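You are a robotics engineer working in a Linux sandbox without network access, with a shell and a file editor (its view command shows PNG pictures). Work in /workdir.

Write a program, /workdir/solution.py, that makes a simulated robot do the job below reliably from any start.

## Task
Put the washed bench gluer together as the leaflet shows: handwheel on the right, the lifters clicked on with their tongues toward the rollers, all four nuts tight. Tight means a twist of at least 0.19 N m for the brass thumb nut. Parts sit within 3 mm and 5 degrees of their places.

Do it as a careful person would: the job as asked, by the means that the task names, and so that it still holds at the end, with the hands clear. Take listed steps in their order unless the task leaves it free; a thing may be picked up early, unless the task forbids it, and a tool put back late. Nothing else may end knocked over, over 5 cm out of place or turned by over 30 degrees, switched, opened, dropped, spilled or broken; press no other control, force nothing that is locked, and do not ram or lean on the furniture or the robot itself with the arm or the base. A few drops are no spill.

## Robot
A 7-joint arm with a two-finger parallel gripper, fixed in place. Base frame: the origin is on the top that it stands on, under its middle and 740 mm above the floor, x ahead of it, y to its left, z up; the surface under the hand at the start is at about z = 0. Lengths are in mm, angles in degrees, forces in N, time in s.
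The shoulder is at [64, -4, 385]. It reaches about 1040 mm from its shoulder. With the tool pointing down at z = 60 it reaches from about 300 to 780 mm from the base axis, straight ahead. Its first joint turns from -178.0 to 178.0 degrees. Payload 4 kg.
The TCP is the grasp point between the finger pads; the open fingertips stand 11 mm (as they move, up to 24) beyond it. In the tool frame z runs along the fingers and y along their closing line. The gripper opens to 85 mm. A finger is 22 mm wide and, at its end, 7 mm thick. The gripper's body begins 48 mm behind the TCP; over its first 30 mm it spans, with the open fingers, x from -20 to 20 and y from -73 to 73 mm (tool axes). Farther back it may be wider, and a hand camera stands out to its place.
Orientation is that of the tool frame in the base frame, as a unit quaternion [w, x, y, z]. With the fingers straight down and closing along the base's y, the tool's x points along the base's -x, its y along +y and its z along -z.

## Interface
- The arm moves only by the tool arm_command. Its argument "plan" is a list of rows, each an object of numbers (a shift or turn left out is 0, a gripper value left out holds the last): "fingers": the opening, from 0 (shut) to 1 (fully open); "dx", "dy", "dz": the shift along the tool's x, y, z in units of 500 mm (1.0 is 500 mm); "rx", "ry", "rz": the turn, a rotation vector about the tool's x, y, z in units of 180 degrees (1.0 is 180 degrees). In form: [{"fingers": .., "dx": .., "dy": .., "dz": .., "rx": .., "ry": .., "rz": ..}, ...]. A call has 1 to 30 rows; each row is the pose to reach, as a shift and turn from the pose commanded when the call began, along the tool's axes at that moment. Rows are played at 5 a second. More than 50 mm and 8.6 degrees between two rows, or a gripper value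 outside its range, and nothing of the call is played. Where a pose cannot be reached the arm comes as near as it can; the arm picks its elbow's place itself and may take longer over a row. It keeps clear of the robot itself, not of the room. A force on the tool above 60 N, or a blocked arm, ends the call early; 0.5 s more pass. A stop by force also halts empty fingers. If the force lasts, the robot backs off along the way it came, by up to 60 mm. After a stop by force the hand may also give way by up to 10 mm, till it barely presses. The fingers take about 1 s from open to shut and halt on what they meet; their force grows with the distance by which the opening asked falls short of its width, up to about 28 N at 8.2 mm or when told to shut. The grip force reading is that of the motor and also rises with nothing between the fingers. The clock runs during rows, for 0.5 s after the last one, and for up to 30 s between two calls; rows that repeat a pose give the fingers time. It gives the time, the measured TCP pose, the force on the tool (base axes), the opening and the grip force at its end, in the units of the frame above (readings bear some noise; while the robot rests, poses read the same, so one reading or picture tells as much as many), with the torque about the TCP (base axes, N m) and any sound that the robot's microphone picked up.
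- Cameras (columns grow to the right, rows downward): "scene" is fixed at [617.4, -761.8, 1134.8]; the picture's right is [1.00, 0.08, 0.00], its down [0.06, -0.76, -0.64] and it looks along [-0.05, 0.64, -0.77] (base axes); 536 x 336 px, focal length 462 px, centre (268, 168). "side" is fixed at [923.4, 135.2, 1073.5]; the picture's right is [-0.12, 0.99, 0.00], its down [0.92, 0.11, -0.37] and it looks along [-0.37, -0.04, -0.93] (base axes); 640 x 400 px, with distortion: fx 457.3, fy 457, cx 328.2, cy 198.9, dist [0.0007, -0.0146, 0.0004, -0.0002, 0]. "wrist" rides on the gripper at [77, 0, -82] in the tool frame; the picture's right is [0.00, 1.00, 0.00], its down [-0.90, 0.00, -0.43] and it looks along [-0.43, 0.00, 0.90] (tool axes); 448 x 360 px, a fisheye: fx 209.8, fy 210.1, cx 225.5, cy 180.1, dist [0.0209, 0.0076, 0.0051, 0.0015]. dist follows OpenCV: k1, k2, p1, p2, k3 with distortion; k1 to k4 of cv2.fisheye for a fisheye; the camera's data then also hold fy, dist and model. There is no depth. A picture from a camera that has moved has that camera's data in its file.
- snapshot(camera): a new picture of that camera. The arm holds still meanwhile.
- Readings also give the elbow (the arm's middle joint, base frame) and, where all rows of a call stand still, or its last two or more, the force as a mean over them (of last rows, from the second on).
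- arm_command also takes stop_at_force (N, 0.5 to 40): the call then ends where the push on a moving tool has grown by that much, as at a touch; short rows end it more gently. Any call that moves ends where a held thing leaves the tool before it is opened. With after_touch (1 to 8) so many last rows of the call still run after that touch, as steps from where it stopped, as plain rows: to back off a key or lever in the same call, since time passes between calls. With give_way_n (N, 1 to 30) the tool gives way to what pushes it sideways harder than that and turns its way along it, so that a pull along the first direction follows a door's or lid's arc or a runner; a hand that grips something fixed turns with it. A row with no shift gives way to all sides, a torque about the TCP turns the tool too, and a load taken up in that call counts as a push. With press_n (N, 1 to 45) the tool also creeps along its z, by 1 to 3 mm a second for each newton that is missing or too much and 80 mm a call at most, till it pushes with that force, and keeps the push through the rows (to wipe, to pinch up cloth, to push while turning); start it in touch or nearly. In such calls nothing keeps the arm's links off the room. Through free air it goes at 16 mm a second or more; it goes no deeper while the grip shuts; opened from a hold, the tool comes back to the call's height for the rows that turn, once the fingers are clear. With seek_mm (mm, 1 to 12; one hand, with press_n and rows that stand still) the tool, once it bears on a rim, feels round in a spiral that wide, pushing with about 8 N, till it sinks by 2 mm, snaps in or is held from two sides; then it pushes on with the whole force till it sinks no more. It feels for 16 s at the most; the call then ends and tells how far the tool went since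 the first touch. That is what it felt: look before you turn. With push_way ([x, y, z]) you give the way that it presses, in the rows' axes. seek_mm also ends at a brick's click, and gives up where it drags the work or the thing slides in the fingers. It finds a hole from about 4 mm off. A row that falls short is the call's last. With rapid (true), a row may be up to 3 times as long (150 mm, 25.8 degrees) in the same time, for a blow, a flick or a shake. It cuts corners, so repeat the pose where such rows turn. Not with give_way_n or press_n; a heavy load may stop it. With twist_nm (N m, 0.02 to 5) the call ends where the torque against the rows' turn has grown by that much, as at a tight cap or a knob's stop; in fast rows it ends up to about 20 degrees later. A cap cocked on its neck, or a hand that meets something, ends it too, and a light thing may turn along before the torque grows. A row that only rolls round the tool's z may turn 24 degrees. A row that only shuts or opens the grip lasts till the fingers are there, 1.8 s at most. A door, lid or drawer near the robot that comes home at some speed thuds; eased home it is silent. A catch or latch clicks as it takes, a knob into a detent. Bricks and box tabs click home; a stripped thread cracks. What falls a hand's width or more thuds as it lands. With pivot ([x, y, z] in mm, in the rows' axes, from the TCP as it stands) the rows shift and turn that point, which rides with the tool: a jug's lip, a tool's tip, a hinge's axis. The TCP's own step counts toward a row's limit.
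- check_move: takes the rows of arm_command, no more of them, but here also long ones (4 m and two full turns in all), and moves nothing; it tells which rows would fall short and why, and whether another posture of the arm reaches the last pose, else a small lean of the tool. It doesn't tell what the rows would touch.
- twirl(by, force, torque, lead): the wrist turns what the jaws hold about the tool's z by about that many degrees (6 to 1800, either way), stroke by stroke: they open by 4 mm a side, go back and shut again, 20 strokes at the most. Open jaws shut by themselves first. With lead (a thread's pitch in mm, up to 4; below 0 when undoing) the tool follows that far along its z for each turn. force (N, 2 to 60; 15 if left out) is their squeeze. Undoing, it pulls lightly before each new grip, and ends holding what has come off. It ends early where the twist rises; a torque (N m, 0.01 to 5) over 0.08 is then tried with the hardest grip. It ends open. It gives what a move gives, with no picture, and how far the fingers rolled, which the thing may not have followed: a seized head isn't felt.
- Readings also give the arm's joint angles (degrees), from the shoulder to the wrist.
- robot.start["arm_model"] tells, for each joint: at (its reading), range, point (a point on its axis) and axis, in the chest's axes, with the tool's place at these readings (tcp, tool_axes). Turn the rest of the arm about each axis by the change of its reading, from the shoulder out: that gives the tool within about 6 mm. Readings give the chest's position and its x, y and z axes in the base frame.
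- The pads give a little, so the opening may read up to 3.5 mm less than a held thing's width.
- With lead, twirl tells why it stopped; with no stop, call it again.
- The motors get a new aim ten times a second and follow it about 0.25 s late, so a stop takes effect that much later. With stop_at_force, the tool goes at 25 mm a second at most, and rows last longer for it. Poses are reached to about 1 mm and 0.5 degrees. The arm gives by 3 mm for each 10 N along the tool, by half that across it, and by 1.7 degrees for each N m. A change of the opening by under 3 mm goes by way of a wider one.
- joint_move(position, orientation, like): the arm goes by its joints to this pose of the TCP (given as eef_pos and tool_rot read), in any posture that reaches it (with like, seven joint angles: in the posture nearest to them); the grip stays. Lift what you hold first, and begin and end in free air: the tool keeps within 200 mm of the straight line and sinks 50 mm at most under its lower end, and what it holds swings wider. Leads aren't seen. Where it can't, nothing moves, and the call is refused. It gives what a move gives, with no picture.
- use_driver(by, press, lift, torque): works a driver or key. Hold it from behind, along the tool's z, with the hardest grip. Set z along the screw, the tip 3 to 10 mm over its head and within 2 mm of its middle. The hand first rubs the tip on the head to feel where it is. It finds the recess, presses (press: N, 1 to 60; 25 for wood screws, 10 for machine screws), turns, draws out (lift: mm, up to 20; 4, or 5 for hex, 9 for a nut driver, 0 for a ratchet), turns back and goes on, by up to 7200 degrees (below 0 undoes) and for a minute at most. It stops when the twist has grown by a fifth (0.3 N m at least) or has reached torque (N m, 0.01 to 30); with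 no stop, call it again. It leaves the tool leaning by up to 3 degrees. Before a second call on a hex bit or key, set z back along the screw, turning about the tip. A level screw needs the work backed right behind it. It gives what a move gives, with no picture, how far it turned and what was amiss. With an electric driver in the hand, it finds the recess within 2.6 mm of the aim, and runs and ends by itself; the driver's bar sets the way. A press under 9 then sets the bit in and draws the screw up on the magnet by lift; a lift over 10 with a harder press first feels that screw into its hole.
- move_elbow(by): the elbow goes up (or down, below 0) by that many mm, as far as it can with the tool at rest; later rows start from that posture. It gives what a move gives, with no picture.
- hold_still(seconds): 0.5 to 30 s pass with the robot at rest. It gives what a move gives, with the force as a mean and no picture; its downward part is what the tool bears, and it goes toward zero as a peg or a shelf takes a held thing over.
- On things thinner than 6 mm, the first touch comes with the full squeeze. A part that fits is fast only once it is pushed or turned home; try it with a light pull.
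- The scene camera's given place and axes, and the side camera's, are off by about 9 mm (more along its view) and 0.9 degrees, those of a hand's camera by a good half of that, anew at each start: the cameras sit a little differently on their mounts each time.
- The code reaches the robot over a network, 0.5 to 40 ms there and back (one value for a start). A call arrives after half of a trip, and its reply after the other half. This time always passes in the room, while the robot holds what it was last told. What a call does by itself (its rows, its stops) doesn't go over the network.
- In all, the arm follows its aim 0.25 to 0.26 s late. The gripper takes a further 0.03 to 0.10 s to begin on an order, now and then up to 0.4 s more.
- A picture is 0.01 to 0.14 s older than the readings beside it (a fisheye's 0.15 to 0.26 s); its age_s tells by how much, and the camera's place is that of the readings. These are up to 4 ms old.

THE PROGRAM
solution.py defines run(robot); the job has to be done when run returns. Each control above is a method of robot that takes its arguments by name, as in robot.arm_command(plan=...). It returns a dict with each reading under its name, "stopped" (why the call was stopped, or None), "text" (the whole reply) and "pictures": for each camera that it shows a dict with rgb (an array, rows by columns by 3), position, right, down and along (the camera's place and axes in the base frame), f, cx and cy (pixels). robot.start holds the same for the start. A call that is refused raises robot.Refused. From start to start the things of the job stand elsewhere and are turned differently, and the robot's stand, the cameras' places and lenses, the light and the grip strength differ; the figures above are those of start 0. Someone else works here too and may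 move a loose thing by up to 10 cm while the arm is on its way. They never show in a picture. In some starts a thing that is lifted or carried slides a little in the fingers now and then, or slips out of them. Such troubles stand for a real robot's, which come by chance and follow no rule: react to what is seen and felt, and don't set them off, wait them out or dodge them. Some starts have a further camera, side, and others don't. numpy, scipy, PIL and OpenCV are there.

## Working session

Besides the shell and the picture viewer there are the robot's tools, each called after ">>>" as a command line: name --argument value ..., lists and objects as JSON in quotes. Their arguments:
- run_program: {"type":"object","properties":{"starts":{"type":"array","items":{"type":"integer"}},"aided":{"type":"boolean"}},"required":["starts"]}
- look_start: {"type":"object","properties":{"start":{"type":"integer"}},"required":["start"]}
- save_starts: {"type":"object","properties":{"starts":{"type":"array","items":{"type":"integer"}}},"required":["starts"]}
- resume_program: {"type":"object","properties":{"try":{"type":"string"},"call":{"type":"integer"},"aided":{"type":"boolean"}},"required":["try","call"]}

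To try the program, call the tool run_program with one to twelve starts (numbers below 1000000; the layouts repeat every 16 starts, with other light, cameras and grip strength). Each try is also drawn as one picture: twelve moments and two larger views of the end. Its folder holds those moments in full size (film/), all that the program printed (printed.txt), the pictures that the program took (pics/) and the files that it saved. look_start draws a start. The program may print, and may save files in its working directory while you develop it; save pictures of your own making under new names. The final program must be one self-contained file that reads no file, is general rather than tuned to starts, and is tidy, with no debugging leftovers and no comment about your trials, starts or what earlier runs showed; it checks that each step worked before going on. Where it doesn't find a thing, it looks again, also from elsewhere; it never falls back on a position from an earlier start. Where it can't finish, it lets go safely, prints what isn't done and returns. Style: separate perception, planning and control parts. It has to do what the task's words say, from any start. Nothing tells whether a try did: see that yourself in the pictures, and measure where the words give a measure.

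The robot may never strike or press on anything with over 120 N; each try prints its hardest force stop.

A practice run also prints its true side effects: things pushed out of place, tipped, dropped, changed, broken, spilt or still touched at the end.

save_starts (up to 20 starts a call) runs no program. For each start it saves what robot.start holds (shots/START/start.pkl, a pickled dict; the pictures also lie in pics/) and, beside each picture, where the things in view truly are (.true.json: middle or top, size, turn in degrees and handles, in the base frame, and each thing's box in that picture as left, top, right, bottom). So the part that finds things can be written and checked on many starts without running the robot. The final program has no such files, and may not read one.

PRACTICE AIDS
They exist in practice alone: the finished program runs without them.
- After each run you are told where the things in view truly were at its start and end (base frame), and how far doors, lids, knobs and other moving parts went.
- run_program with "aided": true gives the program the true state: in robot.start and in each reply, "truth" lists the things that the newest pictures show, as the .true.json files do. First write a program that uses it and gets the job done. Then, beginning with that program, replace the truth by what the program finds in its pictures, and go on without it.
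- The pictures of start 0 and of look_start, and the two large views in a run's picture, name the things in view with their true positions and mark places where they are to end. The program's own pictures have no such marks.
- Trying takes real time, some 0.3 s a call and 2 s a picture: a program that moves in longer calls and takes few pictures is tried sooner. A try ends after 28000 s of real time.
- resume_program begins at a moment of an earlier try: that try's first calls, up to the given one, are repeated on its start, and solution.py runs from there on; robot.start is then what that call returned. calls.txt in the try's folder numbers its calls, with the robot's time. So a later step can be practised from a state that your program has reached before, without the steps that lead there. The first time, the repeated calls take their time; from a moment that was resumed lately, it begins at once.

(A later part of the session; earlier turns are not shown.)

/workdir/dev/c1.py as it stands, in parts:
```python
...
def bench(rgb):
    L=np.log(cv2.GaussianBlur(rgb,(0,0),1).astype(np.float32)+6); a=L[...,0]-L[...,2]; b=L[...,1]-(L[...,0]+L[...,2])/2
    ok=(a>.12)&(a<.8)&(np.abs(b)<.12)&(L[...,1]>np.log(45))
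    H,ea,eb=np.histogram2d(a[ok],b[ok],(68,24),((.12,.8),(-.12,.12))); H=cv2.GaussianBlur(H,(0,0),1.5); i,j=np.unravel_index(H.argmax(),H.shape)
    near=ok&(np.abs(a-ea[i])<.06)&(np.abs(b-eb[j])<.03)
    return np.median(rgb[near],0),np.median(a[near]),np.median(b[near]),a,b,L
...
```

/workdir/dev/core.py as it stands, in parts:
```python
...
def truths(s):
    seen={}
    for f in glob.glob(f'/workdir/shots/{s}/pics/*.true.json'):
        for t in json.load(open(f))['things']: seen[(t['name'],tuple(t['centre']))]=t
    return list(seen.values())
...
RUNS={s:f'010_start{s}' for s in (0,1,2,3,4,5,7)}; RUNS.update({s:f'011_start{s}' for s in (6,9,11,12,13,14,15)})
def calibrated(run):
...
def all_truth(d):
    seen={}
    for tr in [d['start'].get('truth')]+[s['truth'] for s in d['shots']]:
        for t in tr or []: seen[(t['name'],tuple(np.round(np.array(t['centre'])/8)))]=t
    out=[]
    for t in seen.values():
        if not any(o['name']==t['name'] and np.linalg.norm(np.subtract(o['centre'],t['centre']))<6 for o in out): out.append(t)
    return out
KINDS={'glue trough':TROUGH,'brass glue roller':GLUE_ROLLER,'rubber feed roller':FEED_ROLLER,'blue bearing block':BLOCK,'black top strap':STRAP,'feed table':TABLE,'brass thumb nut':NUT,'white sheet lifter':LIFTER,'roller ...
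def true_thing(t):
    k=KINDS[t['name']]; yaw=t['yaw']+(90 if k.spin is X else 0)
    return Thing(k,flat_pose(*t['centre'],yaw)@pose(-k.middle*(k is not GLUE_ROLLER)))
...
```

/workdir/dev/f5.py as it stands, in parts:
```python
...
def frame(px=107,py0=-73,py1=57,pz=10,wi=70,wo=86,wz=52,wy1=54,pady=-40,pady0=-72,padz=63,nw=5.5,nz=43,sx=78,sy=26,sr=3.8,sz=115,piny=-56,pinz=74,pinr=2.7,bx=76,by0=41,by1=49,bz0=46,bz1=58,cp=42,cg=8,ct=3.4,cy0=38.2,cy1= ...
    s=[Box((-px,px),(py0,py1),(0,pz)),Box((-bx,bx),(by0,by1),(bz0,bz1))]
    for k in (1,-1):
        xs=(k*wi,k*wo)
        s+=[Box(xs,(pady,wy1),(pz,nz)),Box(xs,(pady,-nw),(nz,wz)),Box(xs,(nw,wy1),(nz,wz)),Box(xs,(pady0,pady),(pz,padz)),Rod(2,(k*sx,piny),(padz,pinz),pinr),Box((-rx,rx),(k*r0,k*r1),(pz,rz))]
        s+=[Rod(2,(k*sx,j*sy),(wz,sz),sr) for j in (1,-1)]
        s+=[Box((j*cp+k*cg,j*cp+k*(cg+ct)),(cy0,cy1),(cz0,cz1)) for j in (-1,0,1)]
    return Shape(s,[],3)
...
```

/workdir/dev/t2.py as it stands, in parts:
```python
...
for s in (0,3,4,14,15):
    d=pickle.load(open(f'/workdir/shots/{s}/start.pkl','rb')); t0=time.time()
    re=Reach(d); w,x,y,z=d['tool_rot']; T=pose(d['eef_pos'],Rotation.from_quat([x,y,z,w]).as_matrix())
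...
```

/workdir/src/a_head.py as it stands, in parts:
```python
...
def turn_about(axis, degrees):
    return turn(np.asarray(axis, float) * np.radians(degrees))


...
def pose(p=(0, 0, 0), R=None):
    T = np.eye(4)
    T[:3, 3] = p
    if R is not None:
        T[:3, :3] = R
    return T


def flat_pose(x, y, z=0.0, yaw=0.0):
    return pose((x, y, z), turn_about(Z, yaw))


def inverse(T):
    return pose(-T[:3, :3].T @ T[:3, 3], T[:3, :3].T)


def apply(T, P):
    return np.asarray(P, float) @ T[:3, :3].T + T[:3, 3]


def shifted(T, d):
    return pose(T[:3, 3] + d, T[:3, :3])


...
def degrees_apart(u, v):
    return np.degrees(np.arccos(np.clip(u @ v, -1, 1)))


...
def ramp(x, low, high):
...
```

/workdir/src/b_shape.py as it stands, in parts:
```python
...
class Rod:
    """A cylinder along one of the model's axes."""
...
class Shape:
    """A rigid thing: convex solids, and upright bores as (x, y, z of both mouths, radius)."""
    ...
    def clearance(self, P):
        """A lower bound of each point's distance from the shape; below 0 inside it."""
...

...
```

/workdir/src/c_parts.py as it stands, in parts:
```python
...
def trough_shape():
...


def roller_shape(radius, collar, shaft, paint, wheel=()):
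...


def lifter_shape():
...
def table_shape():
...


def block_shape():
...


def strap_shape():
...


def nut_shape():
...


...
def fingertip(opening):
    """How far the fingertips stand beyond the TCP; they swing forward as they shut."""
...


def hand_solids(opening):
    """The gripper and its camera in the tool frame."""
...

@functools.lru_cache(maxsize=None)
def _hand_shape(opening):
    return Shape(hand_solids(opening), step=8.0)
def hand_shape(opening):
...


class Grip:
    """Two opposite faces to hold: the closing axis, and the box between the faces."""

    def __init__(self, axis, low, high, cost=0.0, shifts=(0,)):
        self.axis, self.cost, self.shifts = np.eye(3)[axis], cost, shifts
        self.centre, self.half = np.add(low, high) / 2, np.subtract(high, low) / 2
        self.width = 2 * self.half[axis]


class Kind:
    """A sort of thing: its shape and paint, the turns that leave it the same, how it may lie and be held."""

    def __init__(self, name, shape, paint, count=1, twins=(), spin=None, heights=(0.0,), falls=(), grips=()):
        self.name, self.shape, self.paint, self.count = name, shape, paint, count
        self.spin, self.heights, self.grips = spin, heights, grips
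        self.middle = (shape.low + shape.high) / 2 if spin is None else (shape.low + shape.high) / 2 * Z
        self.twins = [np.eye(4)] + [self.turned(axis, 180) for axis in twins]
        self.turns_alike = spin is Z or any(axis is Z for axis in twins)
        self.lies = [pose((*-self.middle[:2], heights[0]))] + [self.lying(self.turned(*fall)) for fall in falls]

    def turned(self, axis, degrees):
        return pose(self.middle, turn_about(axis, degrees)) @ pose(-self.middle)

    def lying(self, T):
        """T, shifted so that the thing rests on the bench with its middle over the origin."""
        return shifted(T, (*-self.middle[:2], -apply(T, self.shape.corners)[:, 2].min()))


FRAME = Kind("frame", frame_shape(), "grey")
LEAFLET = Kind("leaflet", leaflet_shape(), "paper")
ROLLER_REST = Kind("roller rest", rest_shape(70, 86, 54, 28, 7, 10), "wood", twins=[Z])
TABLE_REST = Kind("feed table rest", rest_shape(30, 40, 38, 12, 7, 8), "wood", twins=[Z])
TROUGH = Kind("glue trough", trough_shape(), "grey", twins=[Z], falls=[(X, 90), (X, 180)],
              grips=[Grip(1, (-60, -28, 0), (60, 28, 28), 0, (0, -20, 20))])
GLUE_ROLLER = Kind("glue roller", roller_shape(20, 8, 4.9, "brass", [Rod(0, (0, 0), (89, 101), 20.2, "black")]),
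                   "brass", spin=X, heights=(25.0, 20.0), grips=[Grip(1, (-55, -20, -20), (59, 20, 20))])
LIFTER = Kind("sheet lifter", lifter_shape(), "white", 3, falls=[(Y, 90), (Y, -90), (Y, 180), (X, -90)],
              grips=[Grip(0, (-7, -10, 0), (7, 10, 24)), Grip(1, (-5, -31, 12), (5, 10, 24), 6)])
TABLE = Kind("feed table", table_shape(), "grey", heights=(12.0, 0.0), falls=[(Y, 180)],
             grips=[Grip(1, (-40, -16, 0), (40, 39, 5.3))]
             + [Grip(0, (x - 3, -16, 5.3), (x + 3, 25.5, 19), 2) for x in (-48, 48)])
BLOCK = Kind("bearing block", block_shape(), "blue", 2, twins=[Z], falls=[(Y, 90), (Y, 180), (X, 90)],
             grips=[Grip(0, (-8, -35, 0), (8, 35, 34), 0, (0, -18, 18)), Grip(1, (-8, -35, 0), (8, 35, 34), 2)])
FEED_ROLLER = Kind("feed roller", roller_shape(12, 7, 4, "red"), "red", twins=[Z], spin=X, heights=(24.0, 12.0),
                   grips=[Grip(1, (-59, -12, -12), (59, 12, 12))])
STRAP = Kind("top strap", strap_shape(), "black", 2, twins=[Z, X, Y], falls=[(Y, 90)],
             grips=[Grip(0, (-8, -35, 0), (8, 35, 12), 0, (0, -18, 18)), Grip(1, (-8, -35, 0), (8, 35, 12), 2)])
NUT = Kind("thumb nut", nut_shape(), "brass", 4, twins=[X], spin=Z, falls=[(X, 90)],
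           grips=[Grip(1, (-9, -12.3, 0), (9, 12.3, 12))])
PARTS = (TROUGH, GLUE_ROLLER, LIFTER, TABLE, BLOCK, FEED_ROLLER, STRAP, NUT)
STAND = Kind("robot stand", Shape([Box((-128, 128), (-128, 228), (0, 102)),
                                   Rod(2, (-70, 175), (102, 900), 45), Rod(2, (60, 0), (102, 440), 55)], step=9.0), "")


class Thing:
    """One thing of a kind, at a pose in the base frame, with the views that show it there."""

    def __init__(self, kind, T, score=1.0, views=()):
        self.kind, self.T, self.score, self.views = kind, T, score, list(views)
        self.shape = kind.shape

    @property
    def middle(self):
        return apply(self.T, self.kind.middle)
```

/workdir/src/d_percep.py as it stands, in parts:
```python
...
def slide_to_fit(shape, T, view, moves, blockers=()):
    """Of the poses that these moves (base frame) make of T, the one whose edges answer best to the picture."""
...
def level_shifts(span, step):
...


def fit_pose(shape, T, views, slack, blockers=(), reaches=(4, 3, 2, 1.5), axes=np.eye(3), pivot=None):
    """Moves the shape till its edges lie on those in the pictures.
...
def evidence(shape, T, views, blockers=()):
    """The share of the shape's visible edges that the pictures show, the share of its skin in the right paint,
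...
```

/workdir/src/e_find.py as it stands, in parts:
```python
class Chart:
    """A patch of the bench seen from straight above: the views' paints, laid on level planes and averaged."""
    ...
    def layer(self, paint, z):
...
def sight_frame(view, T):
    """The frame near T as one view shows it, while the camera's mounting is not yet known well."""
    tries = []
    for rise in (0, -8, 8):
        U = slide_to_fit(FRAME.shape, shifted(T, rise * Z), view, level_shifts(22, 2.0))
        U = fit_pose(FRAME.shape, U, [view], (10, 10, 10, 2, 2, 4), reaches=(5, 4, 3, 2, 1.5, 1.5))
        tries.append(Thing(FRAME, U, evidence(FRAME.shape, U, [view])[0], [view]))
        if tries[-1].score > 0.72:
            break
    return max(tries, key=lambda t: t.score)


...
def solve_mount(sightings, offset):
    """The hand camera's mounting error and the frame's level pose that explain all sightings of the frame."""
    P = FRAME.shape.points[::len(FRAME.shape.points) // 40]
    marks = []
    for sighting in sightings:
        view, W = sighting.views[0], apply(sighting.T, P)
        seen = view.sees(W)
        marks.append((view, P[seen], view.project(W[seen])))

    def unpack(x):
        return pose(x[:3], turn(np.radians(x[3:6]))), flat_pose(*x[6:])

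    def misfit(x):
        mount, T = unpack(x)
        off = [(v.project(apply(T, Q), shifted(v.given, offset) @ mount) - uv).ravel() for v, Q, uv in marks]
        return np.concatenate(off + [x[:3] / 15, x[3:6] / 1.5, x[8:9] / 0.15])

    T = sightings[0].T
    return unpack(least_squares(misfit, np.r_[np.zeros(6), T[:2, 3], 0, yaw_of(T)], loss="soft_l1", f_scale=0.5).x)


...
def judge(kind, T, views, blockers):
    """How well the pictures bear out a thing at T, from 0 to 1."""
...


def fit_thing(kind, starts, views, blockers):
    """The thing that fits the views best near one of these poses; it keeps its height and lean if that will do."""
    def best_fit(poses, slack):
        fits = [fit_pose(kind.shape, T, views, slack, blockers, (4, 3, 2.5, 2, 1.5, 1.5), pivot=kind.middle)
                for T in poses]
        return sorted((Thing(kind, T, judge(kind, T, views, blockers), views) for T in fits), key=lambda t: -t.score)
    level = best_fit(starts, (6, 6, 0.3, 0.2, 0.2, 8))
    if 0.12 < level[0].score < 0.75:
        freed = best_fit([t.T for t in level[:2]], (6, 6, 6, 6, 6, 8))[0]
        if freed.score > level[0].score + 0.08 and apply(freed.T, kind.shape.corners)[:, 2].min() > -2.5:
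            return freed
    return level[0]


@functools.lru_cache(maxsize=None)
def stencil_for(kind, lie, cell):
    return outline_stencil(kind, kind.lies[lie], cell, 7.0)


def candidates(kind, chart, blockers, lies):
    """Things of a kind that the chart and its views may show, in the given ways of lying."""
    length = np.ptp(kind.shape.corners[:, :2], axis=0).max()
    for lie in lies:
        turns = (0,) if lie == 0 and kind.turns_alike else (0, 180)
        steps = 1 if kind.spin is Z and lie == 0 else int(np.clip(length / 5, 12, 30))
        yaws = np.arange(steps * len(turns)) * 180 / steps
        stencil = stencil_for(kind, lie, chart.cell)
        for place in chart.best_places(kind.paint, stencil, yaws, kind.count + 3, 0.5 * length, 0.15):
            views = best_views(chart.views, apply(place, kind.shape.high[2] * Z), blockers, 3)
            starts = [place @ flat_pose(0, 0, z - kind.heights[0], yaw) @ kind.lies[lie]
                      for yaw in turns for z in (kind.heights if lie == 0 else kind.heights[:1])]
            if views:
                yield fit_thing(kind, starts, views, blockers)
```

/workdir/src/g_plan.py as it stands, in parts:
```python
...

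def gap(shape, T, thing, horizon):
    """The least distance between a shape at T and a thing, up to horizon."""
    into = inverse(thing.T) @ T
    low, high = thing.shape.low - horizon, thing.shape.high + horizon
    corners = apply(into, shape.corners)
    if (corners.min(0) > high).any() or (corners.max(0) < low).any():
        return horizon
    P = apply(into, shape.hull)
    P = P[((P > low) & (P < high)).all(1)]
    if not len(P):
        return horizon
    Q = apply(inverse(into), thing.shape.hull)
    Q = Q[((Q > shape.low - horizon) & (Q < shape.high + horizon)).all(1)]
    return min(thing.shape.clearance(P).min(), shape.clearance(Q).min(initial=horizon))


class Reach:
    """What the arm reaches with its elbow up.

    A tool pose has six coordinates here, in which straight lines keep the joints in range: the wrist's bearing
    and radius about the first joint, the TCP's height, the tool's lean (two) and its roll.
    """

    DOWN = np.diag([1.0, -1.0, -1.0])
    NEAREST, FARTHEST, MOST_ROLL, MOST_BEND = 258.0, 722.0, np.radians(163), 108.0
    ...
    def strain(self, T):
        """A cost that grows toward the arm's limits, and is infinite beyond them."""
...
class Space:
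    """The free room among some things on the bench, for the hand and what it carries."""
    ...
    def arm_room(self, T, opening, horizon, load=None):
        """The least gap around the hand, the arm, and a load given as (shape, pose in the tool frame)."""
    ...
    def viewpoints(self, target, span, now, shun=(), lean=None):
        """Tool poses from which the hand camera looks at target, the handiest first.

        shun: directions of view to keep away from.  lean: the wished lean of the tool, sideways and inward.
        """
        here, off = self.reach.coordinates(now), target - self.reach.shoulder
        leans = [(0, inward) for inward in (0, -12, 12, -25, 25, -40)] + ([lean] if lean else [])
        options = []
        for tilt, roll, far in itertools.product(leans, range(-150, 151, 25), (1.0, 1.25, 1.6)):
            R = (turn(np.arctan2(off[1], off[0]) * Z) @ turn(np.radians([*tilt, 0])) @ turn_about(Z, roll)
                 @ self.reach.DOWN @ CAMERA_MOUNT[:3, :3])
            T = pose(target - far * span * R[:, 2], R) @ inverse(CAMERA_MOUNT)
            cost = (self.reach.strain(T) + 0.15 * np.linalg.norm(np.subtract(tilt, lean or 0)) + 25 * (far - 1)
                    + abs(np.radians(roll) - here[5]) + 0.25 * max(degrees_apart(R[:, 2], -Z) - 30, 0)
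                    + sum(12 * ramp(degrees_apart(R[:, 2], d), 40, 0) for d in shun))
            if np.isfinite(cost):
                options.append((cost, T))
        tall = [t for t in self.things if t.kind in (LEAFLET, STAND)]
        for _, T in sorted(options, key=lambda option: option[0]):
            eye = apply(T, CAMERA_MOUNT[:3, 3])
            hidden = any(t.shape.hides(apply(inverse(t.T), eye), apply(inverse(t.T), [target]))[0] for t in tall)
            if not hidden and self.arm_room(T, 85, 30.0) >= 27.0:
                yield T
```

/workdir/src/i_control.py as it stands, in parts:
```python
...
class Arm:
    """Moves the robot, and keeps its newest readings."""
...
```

View /workdir/v/a.png

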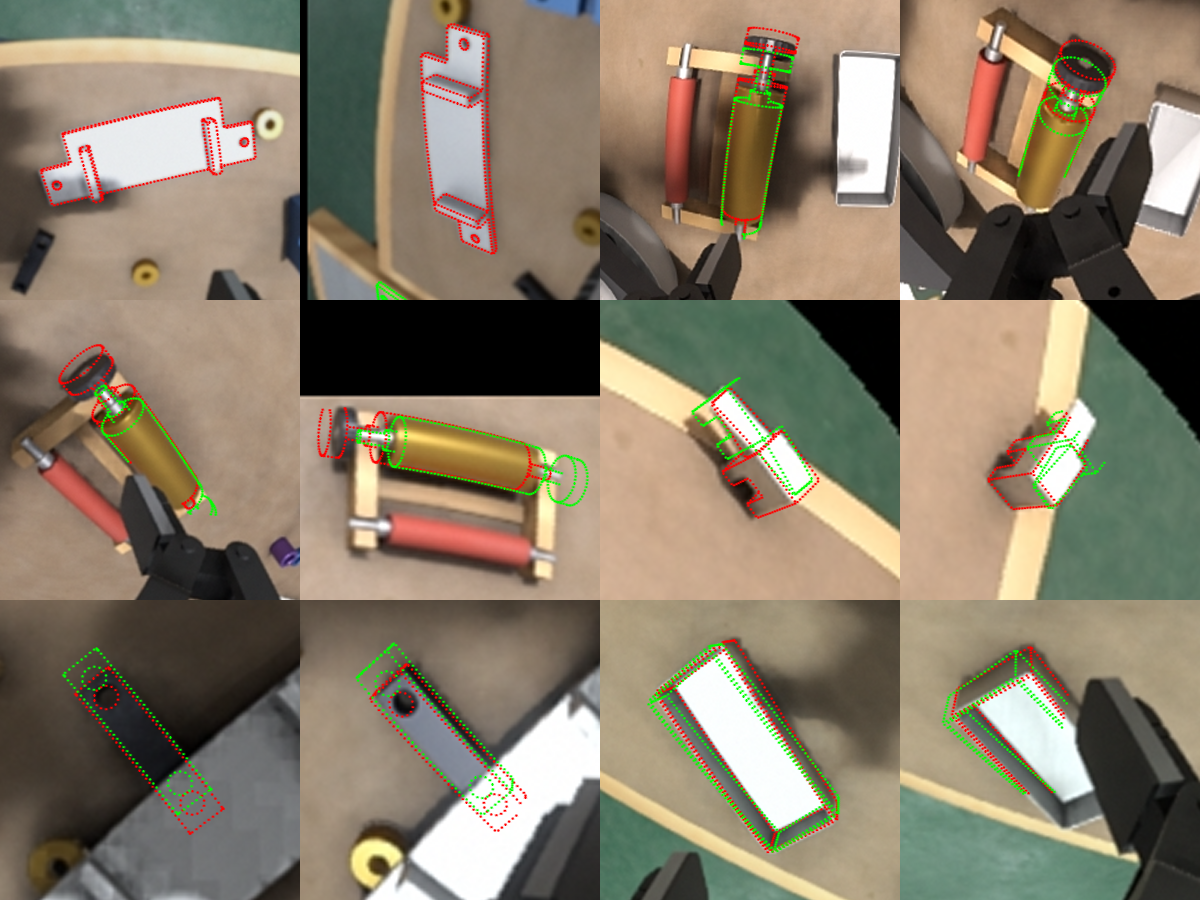

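```bash
cd /workdir && python - <<'EOF'
p='src/e_find.py'; s=open(p).read()
i=s.index('def fit_thing('); j=s.index('@functools.lru_cache(maxsize=None)\ndef stencil_for')
s=s[:i]+'''def fit_thing(kind, starts, views, blockers):
    """The thing that fits the views best near one of these poses; it keeps its height and lean if that will do."""
    def fits(poses, slack):
        poses = [fit_pose(kind.shape, T, views, slack, blockers, (4, 3, 2.5, 2, 1.5, 1.5), pivot=kind.middle)
                 for T in poses]
        return sorted((Thing(kind, T, judge(kind, T, views, blockers)) for T in poses), key=lambda t: -t.score)

    def slid(T):
        middle = apply(T, kind.middle)
        moves = [shift @ pose(middle, turn_about(Z, yaw)) @ pose(-middle)
                 for shift in level_shifts(12, 2.0) for yaw in ((0,) if kind.spin is Z else (-6, 0, 6))]
        return slide_to_fit(kind.shape, T, views[0], moves, blockers)

    level, free = (6, 6, 0.3, 0.2, 0.2, 8), (6, 6, 6, 6, 6, 8)
    tries = fits(starts, level)
    if 0.2 < tries[0].score < 0.78:
        tries = sorted(tries + fits([slid(t.T) for t in tries[:2]], level), key=lambda t: -t.score)
    if 0.15 < tries[0].score < 0.78:
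        freed = fits([t.T for t in tries[:3]], free)[0]
        if freed.score > tries[0].score + 0.08 and apply(freed.T, kind.shape.corners)[:, 2].min() > -2.5:
            return freed
    return tries[0]


'''+s[j:]
s=s.replace('''            if views:
                yield''','''            if views and all(t.shape.clearance(apply(inverse(t.T) @ place, [8 * Z])) > 0 for t in blockers if t.kind is kind):
                yield''')
s=s.replace('''U = fit_pose(FRAME.shape, U, [view], (10, 10, 10, 2, 2, 4), reaches=(5, 4, 3, 2, 1.5, 1.5))
        tries.append(Thing(FRAME, U, evidence(FRAME.shape, U, [view])[0], [view]))''','''U = fit_pose(FRAME.shape, U, [view], (10, 10, 10, 2, 2, 4), reaches=(5, 4, 3, 2, 1.5, 1.5))
        tries.append(Thing(FRAME, U, evidence(FRAME.shape, U, [view])[0], view))''')
s=s.replace("view, W = sighting.views[0], apply","view, W = sighting.view, apply")
open(p,'w').write(s)

p='src/c_parts.py'; s=open(p).read()
i=s.index('class Grip:'); j=s.index('class Kind:')
s=s[:i]+'''class Grip:
    """Two opposite faces to hold: the closing axis, the box between the faces, and how deep the pads must reach."""

    def __init__(self, axis, low, high, cost=0.0, shifts=(0,), least=6.0):
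        self.axis, self.cost, self.shifts, self.least = np.eye(3)[axis], cost, shifts, least
        self.centre, self.half = np.add(low, high) / 2, np.subtract(high, low) / 2
        self.width = 2 * self.half[axis]


'''+s[j:]
i=s.index('TROUGH = Kind'); j=s.index('STAND = Kind')
s=s[:i]+'''TROUGH = Kind("glue trough", trough_shape(), "grey", twins=[Z], falls=[(X, 90), (X, 180)],
              grips=[Grip(1, (-60, y - 0.85, 2.5), (60, y + 0.85, 27.6), 0, (0, -20, 20), 14) for y in (-27.15, 27.15)]
              + [Grip(0, (x - 0.85, -24, 2.5), (x + 0.85, 24, 27.6), 6, least=16) for x in (-66.75, 66.75)]
              + [Grip(1, (-60, -28, 0), (60, 28, 27.6), 1, (0, -20, 20), 10)])
GLUE_ROLLER = Kind("glue roller", roller_shape(20, 8, 4.9, "brass", [Rod(0, (0, 0), (89, 101), 20.2, "black")]),
                   "brass", spin=X, heights=(25.0, 20.0),
                   grips=[Grip(1, (-55, -20, -12.5), (59, 20, 12.5), 0, (0, -12, 12), 18)])
LIFTER = Kind("sheet lifter", lifter_shape(), "white", 3, falls=[(Y, 90), (Y, -90), (Y, 180), (X, -90)],
              grips=[Grip(0, (-7, -10, 0), (7, 10, 24)), Grip(1, (-5, -31, 8), (5, 10, 24), 8, least=9),
                     Grip(2, (-7, -10, 0), (7, 10, 24), 2)])
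TABLE = Kind("feed table", table_shape(), "grey", heights=(12.0, 0.0), falls=[(Y, 180)],
             grips=[Grip(1, (-28, -16, -8), (28, 38.8, 5.3), least=4)]
             + [Grip(0, (x - 3.25, -16, 4.3), (x + 3.25, 25.5, 18.8), 1, (0, -8, 8), 9) for x in (-47.95, 47.95)])
BLOCK = Kind("bearing block", block_shape(), "blue", 2, twins=[Z], falls=[(Y, 90), (Y, 180), (X, 90)],
             grips=[Grip(0, (-7.9, -35, 0), (7.9, 35, 34), 0, (0, -18, 18), 11), Grip(1, (-8, -34.8, 0), (8, 34.8, 34), 3),
                    Grip(2, (-8, -35, 0), (8, 35, 34), 3)])
FEED_ROLLER = Kind("feed roller", roller_shape(12, 7, 4, "red"), "red", twins=[Z], spin=X, heights=(24.0, 12.0),
                   grips=[Grip(1, (-59, -12, -12), (59, 12, 12), 0, (0, -15, 15), 16)])
STRAP = Kind("top strap", strap_shape(), "black", 2, twins=[Z, X, Y], falls=[(Y, 90)],
             grips=[Grip(0, (-7.9, -35, 0), (7.9, 35, 11.9), 0, (0, -18, 18)), Grip(1, (-8, -34.9, 0), (8, 34.9, 11.9), 3),
                    Grip(2, (-7.9, -35, 0), (7.9, 35, 11.9), 3)])
NUT = Kind("thumb nut", nut_shape(), "brass", 4, twins=[X], spin=Z, falls=[(X, 90)],
           grips=[Grip(1, (-12, -12.1, 0), (12, 12.1, 12)), Grip(2, (-12, -12, 0), (12, 12, 12), 3, least=10)])
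PARTS = (TROUGH, GLUE_ROLLER, LIFTER, TABLE, BLOCK, FEED_ROLLER, STRAP, NUT)
'''+s[j:]
i=s.index('class Thing:')
s=s[:i]+'''class Seat:
    """A part's place on the frame, how far above it the part first meets its guides, and how far the tool may lean."""

    def __init__(self, kind, place, entry, lean):
        self.kind, self.place, self.entry, self.lean = kind, pose(place), entry, lean


SEATS = ([Seat(TROUGH, (0, 0, 10.4), 42, 25), Seat(GLUE_ROLLER, (0, 0, 48), 9, 35)]
         + [Seat(LIFTER, (x, 45, 47.5), 14.5, 0) for x in (0, -42, 42)] + [Seat(TABLE, (0, -56, 63), 9, 20)]
         + [Seat(BLOCK, (x, 0, 52), 63, 0) for x in (-78, 78)] + [Seat(FEED_ROLLER, (0, 0, 81), 9, 35)]
         + [Seat(STRAP, (x, 0, 86), 29, 0) for x in (-78, 78)]
         + [Seat(NUT, (x, y, 98), 17, 0) for x, y in ((-78, 26), (78, -26), (78, 26), (-78, -26))])


class Thing:
    """One thing of a kind at a pose in the base frame, with how well a view bears it out."""

    def __init__(self, kind, T, score=1.0, view=None):
        self.kind, self.T, self.score, self.view = kind, T, score, view
        self.shape = kind.shape

    @property
    def middle(self):
        return apply(self.T, self.kind.middle)


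def gap(shape, T, thing, horizon):
    """The least distance between a shape at T and a thing, up to horizon."""
    into = inverse(thing.T) @ T
    if np.linalg.norm(into[:3, 3]) > shape.radius + thing.shape.radius + horizon:
        return horizon
    low, high = thing.shape.low - horizon, thing.shape.high + horizon
    corners = apply(into, shape.corners)
    if (corners.min(0) > high).any() or (corners.max(0) < low).any():
        return horizon
    P = apply(into, shape.hull)
    P = P[((P > low) & (P < high)).all(1)]
    if not len(P):
        return horizon
    Q = apply(inverse(into), thing.shape.hull)
    Q = Q[((Q > shape.low - horizon) & (Q < shape.high + horizon)).all(1)]
    return min(thing.shape.clearance(P).min(), shape.clearance(Q).min(initial=horizon))
'''
open(p,'w').write(s)
p='src/g_plan.py'; s=open(p).read()
i=s.index('def gap('); j=s.index('class Reach:')
s=s[:i]+s[j:]
s=s.replace("0.15 * np.linalg.norm(np.subtract(tilt, lean or 0))","(0.6 if lean else 0.15) * np.linalg.norm(np.subtract(tilt, lean or 0))")
open(p,'w').write(s)
EOF
cat > src/f_scene.py <<'EOF'


class Scene:
    """What is known of the bench: fixed things, fitted parts, loose things, and doubtful sightings."""

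    SURE, DOUBTFUL = 0.55, 0.3
    SEARCH_ORDER = (TABLE, GLUE_ROLLER, FEED_ROLLER, TROUGH, ROLLER_REST, TABLE_REST, BLOCK, LIFTER, NUT, STRAP)

    def __init__(self):
        self.frame, self.bare = None, []
        self.fixed, self.fitted, self.loose, self.hints = [Thing(STAND, np.eye(4))], [], [], []

    def things(self, *without):
        return [t for t in self.fixed + self.fitted + self.loose if t not in without]

    def missing(self, kind):
        return kind.count - sum(t.kind is kind for t in self.loose + self.fitted)

    def review(self, view):
        """Refits the loose things that a view shows from close by, and forgets those that are gone."""
        for thing in [t for t in self.loose if np.linalg.norm(view.eye - t.middle) < 290]:
            others, kind = self.things(thing), thing.kind
            if evidence(kind.shape, thing.T, [view], others)[2] > 0.45:
                about = pose(thing.middle, turn_about(Z, 180)) @ pose(-thing.middle)
                found = fit_thing(kind, [thing.T] + [about @ thing.T] * (not kind.turns_alike), [view], others)
                if found.score > min(0.5, 0.8 * thing.score):
                    thing.T, thing.score, thing.view = found.T, found.score, view
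                elif found.score < self.DOUBTFUL:
                    self.loose.remove(thing)

    def discover(self, views, origin, half, fallen=False):
        """Looks in a patch of the bench for the things that are missing."""
        chart = Chart(views, origin, half, 2.5, self.fixed + self.fitted)
        for kind in self.SEARCH_ORDER:
            if self.missing(kind) > 0:
                found = candidates(kind, chart, self.things(), range(len(kind.lies) if fallen else 1))
                for thing in sorted(found, key=lambda t: -t.score):
                    if thing.score > self.DOUBTFUL and not self.overlaps(thing):
                        (self.loose if thing.score > self.SURE else self.hints).append(thing)

    def overlaps(self, thing):
        """Whether a good share of a thing would lie inside another one, or that one inside it."""
        def share(a, b):
            return np.mean(b.shape.clearance(apply(inverse(b.T) @ a.T, a.shape.skin)) < 1.0)
        return any(max(share(thing, t), share(t, thing)) > 0.3 for t in self.things() if gap(thing.shape, thing.T, t, 1) < 0)

    def map_bare_bench(self, views):
        """Notes spots of bare bench, each with the distance to the nearest thing or edge."""
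        chart = Chart(views, self.frame.T, (600, 300), 5.0, self.fixed)
        bare = cv2.medianBlur((chart.layer("bench", 0) > 0.5).astype(np.uint8), 3)
        room = cv2.distanceTransform(np.pad(bare, 1), cv2.DIST_L2, 5)[1:-1, 1:-1] * chart.cell
        spots = np.dstack([chart.grid, np.zeros(room.shape)])[::3, ::3].reshape(-1, 3)
        self.bare = [(p, r) for p, r in zip(apply(chart.origin, spots), room[::3, ::3].ravel()) if r > 25]
EOF
cat > src/h_grasp.py <<'EOF'


def spun(kind, T, angles):
    """T turned about the thing's own axis of symmetry, counted from where its y axis is level."""
    if kind.spin is None:
        return [T]
    up = T[2, :3]
    level = np.degrees(np.arctan2(-up[1], up[2]) if kind.spin is X else np.arctan2(up[1], up[0]))
    return [T @ pose(R=turn_about(kind.spin, level + a)) for a in angles]


class Hold:
    """A way to take a thing: the tool's pose in the thing's frame, and the thing's pose in the shut hand."""

    HOVER = 70.0

    def __init__(self, thing, grip, grasp, in_hand, cost):
        self.thing, self.grip, self.grasp, self.in_hand, self.cost = thing, grip, grasp, in_hand, cost
        self.opening = None

    @property
    def tool(self):
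        return self.thing.T @ self.grasp

    def backed(self, by):
        return self.tool @ pose(-by * Z)

    @property
    def load(self):
        return self.thing.shape, self.in_hand


def holds_of(thing, reach):
    """The holds that the arm reaches, the best first: square to the thing, over its middle, and deep."""
    found = []
    for T, grip, side in itertools.product(spun(thing.kind, thing.T, range(-90, 90, 15)), thing.kind.grips, (1, -1)):
        closing = side * grip.axis
        down = max((s * a for a in np.eye(3) for s in (1, -1) if a @ closing == 0), key=lambda a: -T[2, :3] @ a)
        if -T[2, :3] @ down < (0.6 if thing.kind.spin is X else 0.85) or (thing.kind.spin is X and down[0]):
            continue
        along, half = np.cross(closing, down), np.abs(down) @ grip.half
        deepest = min(2 * half - 2.5, 24.0)
        depths = np.linspace(deepest, grip.least, int(np.clip((deepest - grip.least) / 1.5, 0, 7)) + 1)
        for tilt, askew in itertools.product(range(-50, 51, 10), (0,) if thing.kind.spin is X else (0, -8, 8, -15, 15)):
            R = turn_about(closing, tilt) @ np.c_[along, closing, down]
            sin, cos = np.sin(np.radians(tilt)), np.cos(np.radians(tilt))
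            tips = grip.centre + np.sign(tilt) * 8 * ramp(abs(tilt), 5, 35) * cos * along - (half + 11 * abs(sin)) * down
            back, lopsided = pose(-fingertip(grip.width) * Z), turn_about(along, askew) @ R
            tool = T @ pose(tips + deepest * down, lopsided) @ back
            lean = degrees_apart(tool[:3, 2], -Z)
            cost = max(reach.strain(tool), reach.strain(tool @ pose(-Hold.HOVER * Z)), reach.strain(shifted(tool, 45 * Z)))
            cost += grip.cost + 0.1 * lean + 0.05 * abs(tilt) + 0.7 * abs(askew)
            if lean > 56 or not np.isfinite(cost):
                continue
            for shift, depth in itertools.product(grip.shifts, depths):
                if depth - grip.width / 2 * np.sin(np.radians(abs(askew))) >= grip.least - 2:
                    at = tips + shift * along + depth * down
                    found.append(Hold(thing, grip, inverse(thing.T) @ T @ pose(at, lopsided) @ back, inverse(pose(at, R) @ back),
                                      cost + 0.12 * abs(shift) + 4 * (1 - depth / deepest)))
    return sorted(found, key=lambda hold: hold.cost)


class Planner:
    """Chooses how to take a thing so that it can be put on its seat, or put down where that becomes possible."""

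    RELEASE_PLAY = 6.0

    def __init__(self, reach, scene):
        self.reach, self.scene = reach, scene

    def space(self, *without):
        return Space(self.reach, self.scene.things(*without), 0.0)

    def can_take(self, hold, space, margin):
        """Whether the hand gets in, shuts and lifts without touching anything else.  Sets the hold's opening."""
        width, tool = hold.grip.width, hold.tool
        if any(space.arm_room(shifted(tool, rise * Z), width, 4.0) < margin for rise in (0, 20, 45)):
            return False
        for opening in np.minimum(width + np.array([16.0, 12.0, 8.0]), Arm.FULL_OPENING):
            if (gap(hand_shape(opening), tool, hold.thing, 4.0) > 1.5
                    and all(space.arm_room(hold.backed(by), opening, 4.0) >= margin for by in (0, 15, 35, hold.HOVER))):
                hold.opening = opening
                return True
        return False

    def placing(self, hold, goals, lean, rise, space):
        """The best of the goal poses at which the hand can put the thing down from above and let go, with its cost."""
        options = []
        for goal in goals:
            tool = goal @ inverse(hold.in_hand)
            tilt = degrees_apart(tool[:3, 2], -Z)
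            if tilt < lean + 2:
                options.append((0.1 * tilt + max(self.reach.strain(tool), self.reach.strain(shifted(tool, rise * Z))),
                                len(options), goal, tool))
        for cost, _, goal, tool in sorted(options)[:8]:
            widths = (hold.grip.width, hold.grip.width + self.RELEASE_PLAY)
            if np.isfinite(cost) and all(space.arm_room(shifted(tool, up * Z), width, 3.0) >= 1.2
                                         for up in (0, 12, 30, rise) for width in widths):
                return cost, goal
        return np.inf, None

    def seat_goals(self, seat):
        goal = self.scene.frame.T @ seat.place
        return [T for twin in seat.kind.twins for T in spun(seat.kind, goal @ twin, range(-180, 180, 15))]

    def to_seat(self, thing, seat):
        """A hold and the goal pose that take a thing straight to its seat, or None."""
        space, goals, holds = self.space(thing), self.seat_goals(seat), holds_of(thing, self.reach)
        for margin in (3.0, 1.2):
            best, least = None, np.inf
            for hold in itertools.takewhile(lambda h: h.cost < least - 1.0, holds):
                cost, goal = self.placing(hold, goals, seat.lean, seat.entry + 30, space)
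                if hold.cost + cost < least and self.can_take(hold, space, margin):
                    best, least = (hold, goal), hold.cost + cost
            if best:
                return best
        return None

    def bare_spots(self, thing, count):
        """Bare spots of the bench within easy reach, with room around them for the thing and the fingers."""
        need = np.linalg.norm(thing.shape.high - thing.shape.low) / 2
        costs = []
        for spot, room in self.scene.bare:
            if room > 0.6 * need + 15:
                room = min([room] + [t.shape.clearance(apply(inverse(t.T), [spot + 6 * Z]))[0] for t in self.scene.things()])
                radius = np.linalg.norm((spot - self.reach.shoulder)[:2])
                costs.append((10 * ramp(room - need, 45, 0) + abs(radius - 470) / 40 + np.linalg.norm(spot - thing.middle) / 200,
                              len(costs), spot))
        spots = []
        for _, _, spot in sorted(costs):
            if len(spots) < count and all(np.linalg.norm(spot - other) > 60 for other in spots):
                spots.append(spot)
        return spots

    def resting_goals(self, thing, lie):
        """Poses in which a thing lies free on the bench."""
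        kind, others = thing.kind, self.scene.things(thing)
        poses = [flat_pose(*spot[:2], 0, yaw) @ kind.lying(lie) for spot in self.bare_spots(thing, 3) for yaw in range(0, 360, 30)]
        return [U for T in poses if all(gap(kind.shape, T, t, 20.0) > 15 for t in others)
                for twin in kind.twins for U in spun(kind, T @ twin, range(-180, 180, 45 if kind.spin is Z else 15))]

    def to_bench(self, thing):
        """A hold and a goal pose that put a thing down on bare bench, as near upright as can be, or None."""
        space, holds = self.space(thing), holds_of(thing, self.reach)
        takable = list(itertools.islice((h for h in holds if self.can_take(h, space, 1.5)), 60))
        for lie in sorted(thing.kind.lies, key=lambda T: -round(T[2, 2], 2)):
            goals = self.resting_goals(thing, lie)
            for hold in takable:
                goal = self.placing(hold, goals, 55, 45, space)[1]
                if goal is not None:
                    return hold, goal
        return None

    def in_the_way(self, thing):
        """A loose part that lies on top of the thing, or None."""
        for other in self.scene.loose:
            if other is not thing and other.kind in PARTS and other.middle[2] > thing.middle[2]:
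                if min(gap(thing.shape, shifted(thing.T, rise * Z), other, 1.0) for rise in (4, 8, 14, 22)) < -1.5:
                    return other
        return None
EOF
cat > dev/t8.py <<'EOF'
from core import *
def scene_of(s):
    st=pickle.load(open(f'/workdir/shots/{s}/start.pkl','rb'))
    tr=truths(s); u=[]
    for t in tr:
        if not any(o['name']==t['name'] and np.linalg.norm(np.subtract(o['centre'],t['centre']))<6 for o in u): u.append(t)
    sc=Scene()
    if s in RUNS:
        d,V,F,mount,offset=calibrated(RUNS[s]); u=all_truth(d)
    else: return None,None
    sc.frame=F; sc.fixed.append(F)
    for t in u:
        if t['name'] in KINDS:
            th=true_thing(t)
            if th.kind is GLUE_ROLLER: th.T=th.T@pose((-5.75,0,0))
            (sc.fixed if th.kind is LEAFLET else sc.loose).append(th)
    sc.map_bare_bench(V)
    return sc,Reach(st)
def lean(T): return degrees_apart(T[:3,2],-Z)
for s in map(int,sys.argv[1:]):
    sc,reach=scene_of(s); pl=Planner(reach,sc); out=[]
    for seat in SEATS:
        t0=time.time(); c=[t for t in sc.loose if t.kind is seat.kind]
        if not c: out.append('none'); continue
        th=c[0]; txt=seat.kind.name.split()[-1][:4]+':'
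        if pl.in_the_way(th): txt+='UNDER '
        if gap(th.shape,shifted(th.T,10*Z),sc.fixed[0],5)<3: txt+='STAND '
        for k in range(3):
            p=pl.to_seat(th,seat)
            if p: txt+=f'g{th.kind.grips.index(p[0].grip)} l{lean(p[0].tool):.0f}/{lean(p[1]@inverse(p[0].in_hand)):.0f} c{p[0].cost:.0f}'; break
            p=pl.to_bench(th)
            if not p: txt+='FAIL'; break
            txt+=f'stage(r{np.linalg.norm(th.middle[:2]):.0f} l{lean(p[0].tool):.0f} c{p[0].cost:.0f}) '; th.T=p[1]
        out.append(txt+(f' {time.time()-t0:.0f}s' if time.time()-t0>4 else ''))
        sc.loose.remove(th); sc.fitted.append(Thing(th.kind,sc.frame.T@seat.place))
    print(s,len(sc.bare),' | '.join(out),flush=True)
EOF
cd dev; (timeout 500 python t8.py 0 1 2 3 > /tmp/a.txt 2>&1 &  timeout 500 python t8.py 4 5 7 9 > /tmp/b.txt 2>&1; wait); cat /tmp/a.txt /tmp/b.txt
```

```text
0 1049 trou:g0 l0/0 c1 | roll:stage(r300 l15 c1) stage(r449 l0 c0) stage(r449 l0 c0)  75s | lift:g0 l0/0 c2 | lift:stage(r550 l0 c1) stage(r524 l0 c0) stage(r459 l0 c0)  7s | lift:stage(r770 l0 c1) stage(r534 l0 c0) stage(r468 l0 c0)  5s | tabl:g1 l0/0 c1 | bloc:g0 l0/0 c1 | bloc:g0 l0/0 c2 | roll:g0 l18/10 c3 | stra:stage(r879 l30 c5) g1 l0/0 c4 | stra:g1 l0/0 c4 | nut:g0 l0/0 c1 | nut:g0 l0/0 c2 | nut:stage(r836 l20 c3) g0 l0/0 c1 6s | nut:stage(r953 l40 c7) g0 l0/0 c1
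1 1093 trou:g0 l10/10 c4 | roll:stage(r681 l0 c0) stage(r460 l10 c2) stage(r461 l10 c2)  128s | lift:g0 l0/0 c2 | lift:stage(r656 l0 c0) stage(r486 l10 c2) stage(r478 l10 c2)  | lift:stage(r545 l0 c0) stage(r480 l20 c3) stage(r564 l0 c0)  5s | tabl:g2 l0/0 c1 | bloc:g0 l0/0 c1 | bloc:g0 l15/0 c13 | roll:g0 l0/0 c0 | stra:g1 l0/0 c4 | stra:stage(r330 l10 c2) g1 l0/0 c4 | nut:g0 l0/0 c1 | nut:g0 l0/0 c1 | nut:g0 l0/0 c1 | nut:g0 l0/0 c1
2 1094 trou:g1 l0/0 c1 | roll:stage(r734 l0 c0) stage(r706 l0 c0) stage(r704 l0 c0)  47s | lift:g0 l0/0 c2 | lift:stage(r617 l0 c0) stage(r568 l0 c0) stage(r480 l0 c0)  | lift:stage(r458 l0 c0) stage(r593 l0 c0) stage(r480 l0 c0)  | tabl:g1 l0/0 c1 | bloc:g0 l0/0 c3 | bloc:g0 l0/0 c1 | roll:g0 l0/0 c0 | stra:stage(r416 l10 c2) stage(r313 l10 c2) g1 l0/0 c4 | stra:g1 l0/0 c4 | nut:g0 l0/0 c1 | nut:g0 l0/0 c1 | nut:g0 l0/0 c1 | nut:g0 l0/0 c1
3 1012 trou:g0 l0/0 c1 | roll:stage(r738 l0 c0) stage(r765 l15 c1) stage(r765 l15 c1)  54s | lift:g0 l0/0 c2 | lift:stage(r597 l0 c0) stage(r512 l0 c0) stage(r549 l0 c0)  6s | lift:stage(r541 l0 c0) stage(r549 l0 c0) stage(r512 l0 c0)  5s | tabl:g1 l0/0 c1 | bloc:g0 l15/0 c16 | bloc:g0 l0/0 c1 | roll:g0 l0/0 c0 | stra:stage(r297 l20 c4) g1 l0/0 c4 | stra:stage(r270 l10 c2) g1 l0/0 c4 | nut:g0 l0/0 c1 | nut:g0 l0/0 c1 | nut:g0 l0/0 c1 | nut:g0 l8/0 c9
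4 1041 trou:g0 l0/0 c1 | roll:stage(r287 l15 c1) stage(r524 l0 c0) stage(r535 l0 c0)  72s | lift:g0 l0/0 c2 | lift:stage(r671 l10 c4) stage(r535 l0 c0) stage(r514 l0 c0)  7s | lift:stage(r658 l0 c0) stage(r535 l0 c0) stage(r514 l0 c0)  6s | tabl:g1 l0/0 c1 | bloc:g0 l0/0 c3 | bloc:g0 l15/0 c16 7s | roll:g0 l18/10 c3 | stra:g1 l0/0 c4 | stra:stage(r861 l20 c3) g1 l0/0 c4 | nut:g0 l0/0 c1 | nut:g0 l0/0 c1 | nut:stage(r840 l20 c3) g0 l0/0 c1 5s | nut:stage(r900 l30 c4) g0 l0/0 c1
5 947 trou:g1 l0/0 c1 | roll:stage(r321 l15 c1) stage(r317 l0 c0) stage(r317 l0 c0)  96s | lift:g0 l0/0 c2 | lift:stage(r663 l0 c0) stage(r577 l0 c0) stage(r514 l0 c0)  6s | lift:stage(r581 l0 c0) stage(r577 l0 c0) stage(r514 l0 c0)  6s | tabl:g2 l0/0 c1 | bloc:g0 l0/0 c1 | bloc:stage(r978 l50 c12) g0 l0/0 c1 | roll:g0 l18/10 c2 | stra:g1 l0/0 c5 | stra:g1 l0/0 c4 | nut:g0 l0/0 c2 | nut:g0 l8/0 c10 | nut:g0 l0/0 c1 | nut:stage(r852 l20 c3) g0 l0/0 c1
7 1074 trou:g0 l0/0 c1 | roll:stage(r310 l15 c1) stage(r398 l0 c0) stage(r398 l0 c0)  87s | lift:g0 l0/0 c2 | lift:stage(r601 l0 c0) stage(r522 l0 c0) stage(r455 l0 c0)  6s | lift:stage(r690 l0 c0) stage(r522 l0 c0) stage(r455 l0 c0)  6s | tabl:g1 l0/0 c1 | bloc:g0 l0/0 c1 | bloc:stage(r912 l30 c9) g0 l0/0 c1 | roll:g0 l18/10 c3 | stra:g1 l0/0 c4 | stra:g1 l0/0 c4 | nut:g0 l0/0 c1 | nut:g0 l8/0 c8 | nut:stage(r828 l20 c3) g0 l0/0 c1 5s | nut:stage(r900 l30 c4) g0 l0/0 c1
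9 1009 trou:g0 l0/0 c1 | roll:stage(r739 l0 c0) stage(r431 l0 c0) stage(r431 l0 c0)  92s | lift:g0 l0/0 c2 | lift:stage(r638 l10 c2) stage(r441 l0 c0) stage(r479 l0 c0)  4s | lift:stage(r580 l0 c0) stage(r441 l0 c0) stage(r479 l0 c0)  4s | tabl:g2 l0/0 c1 | bloc:g0 l0/0 c1 | bloc:g0 l0/0 c1 | roll:g0 l0/0 c0 | stra:g1 l0/0 c4 | stra:g1 l0/0 c4 | nut:g0 l0/0 c1 | nut:g0 l0/0 c1 | nut:g0 l0/0 c1 | nut:g0 l8/0 c8
```

```bash
cd /workdir/dev && cat > t9.py <<'EOF'
from core import *
F=Thing(FRAME,np.eye(4)); tr=Thing(TROUGH,pose((0,0,10.4)))
for tipz in (38,39.5,41,42.5,44):
  for w in (40,46):
    tool=pose((2,0,tipz+fingertip(40)),np.diag([-1.,1,-1]))
    print(tipz,w,[round(gap(hand_shape(w),tool,t,5),1) for t in (F,tr)],[round(gap(Shape([s]),tool,F,5),1) for s in hand_solids(w)[:10]])
EOF
python t9.py
```

```text
38 40 [np.float64(3.8), np.float64(0.0)] [np.float64(5.0), np.float64(3.8), np.float64(5.0), np.float64(5.0), 5, np.float64(5.0), np.float64(5.0), np.float64(5.0), np.float64(5.0), 5]
38 46 [np.float64(0.8), np.float64(0.9)] [np.float64(5.0), np.float64(0.8), np.float64(5.0), np.float64(5.0), 5, np.float64(5.0), np.float64(5.0), np.float64(5.0), np.float64(5.0), 5]
39.5 40 [np.float64(3.8), np.float64(1.5)] [np.float64(5.0), np.float64(3.8), np.float64(5.0), np.float64(5.0), 5, np.float64(5.0), np.float64(5.0), np.float64(5.0), np.float64(5.0), 5]
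39.5 46 [np.float64(0.8), np.float64(2.4)] [np.float64(5.0), np.float64(0.8), np.float64(5.0), np.float64(5.0), 5, np.float64(5.0), np.float64(5.0), np.float64(5.0), np.float64(5.0), 5]
41 40 [np.float64(3.8), np.float64(3.0)] [np.float64(5.0), np.float64(3.8), np.float64(5.0), np.float64(5.0), 5, np.float64(5.0), np.float64(5.0), np.float64(5.0), np.float64(5.0), 5]
41 46 [np.float64(0.8), np.float64(3.9)] [np.float64(5.0), np.float64(0.8), np.float64(5.0), np.float64(5.0), 5, np.float64(5.0), np.float64(5.0), np.float64(5.0), np.float64(5.0), 5]
42.5 40 [np.float64(3.8), np.float64(4.5)] [np.float64(5.0), np.float64(3.8), np.float64(5.0), np.float64(5.0), 5, np.float64(5.0), np.float64(5.0), np.float64(5.0), np.float64(5.0), 5]
42.5 46 [np.float64(0.8), 5] [np.float64(5.0), np.float64(0.8), np.float64(5.0), np.float64(5.0), 5, np.float64(5.0), np.float64(5.0), np.float64(5.0), np.float64(5.0), 5]
44 40 [np.float64(3.8), 5] [np.float64(5.0), np.float64(3.8), np.float64(5.0), np.float64(5.0), 5, np.float64(5.0), np.float64(5.0), np.float64(5.0), np.float64(5.0), 5]
44 46 [np.float64(0.8), 5] [np.float64(5.0), np.float64(0.8), np.float64(5.0), np.float64(5.0), 5, np.float64(5.0), np.float64(5.0), np.float64(5.0), np.float64(5.0), 5]
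```

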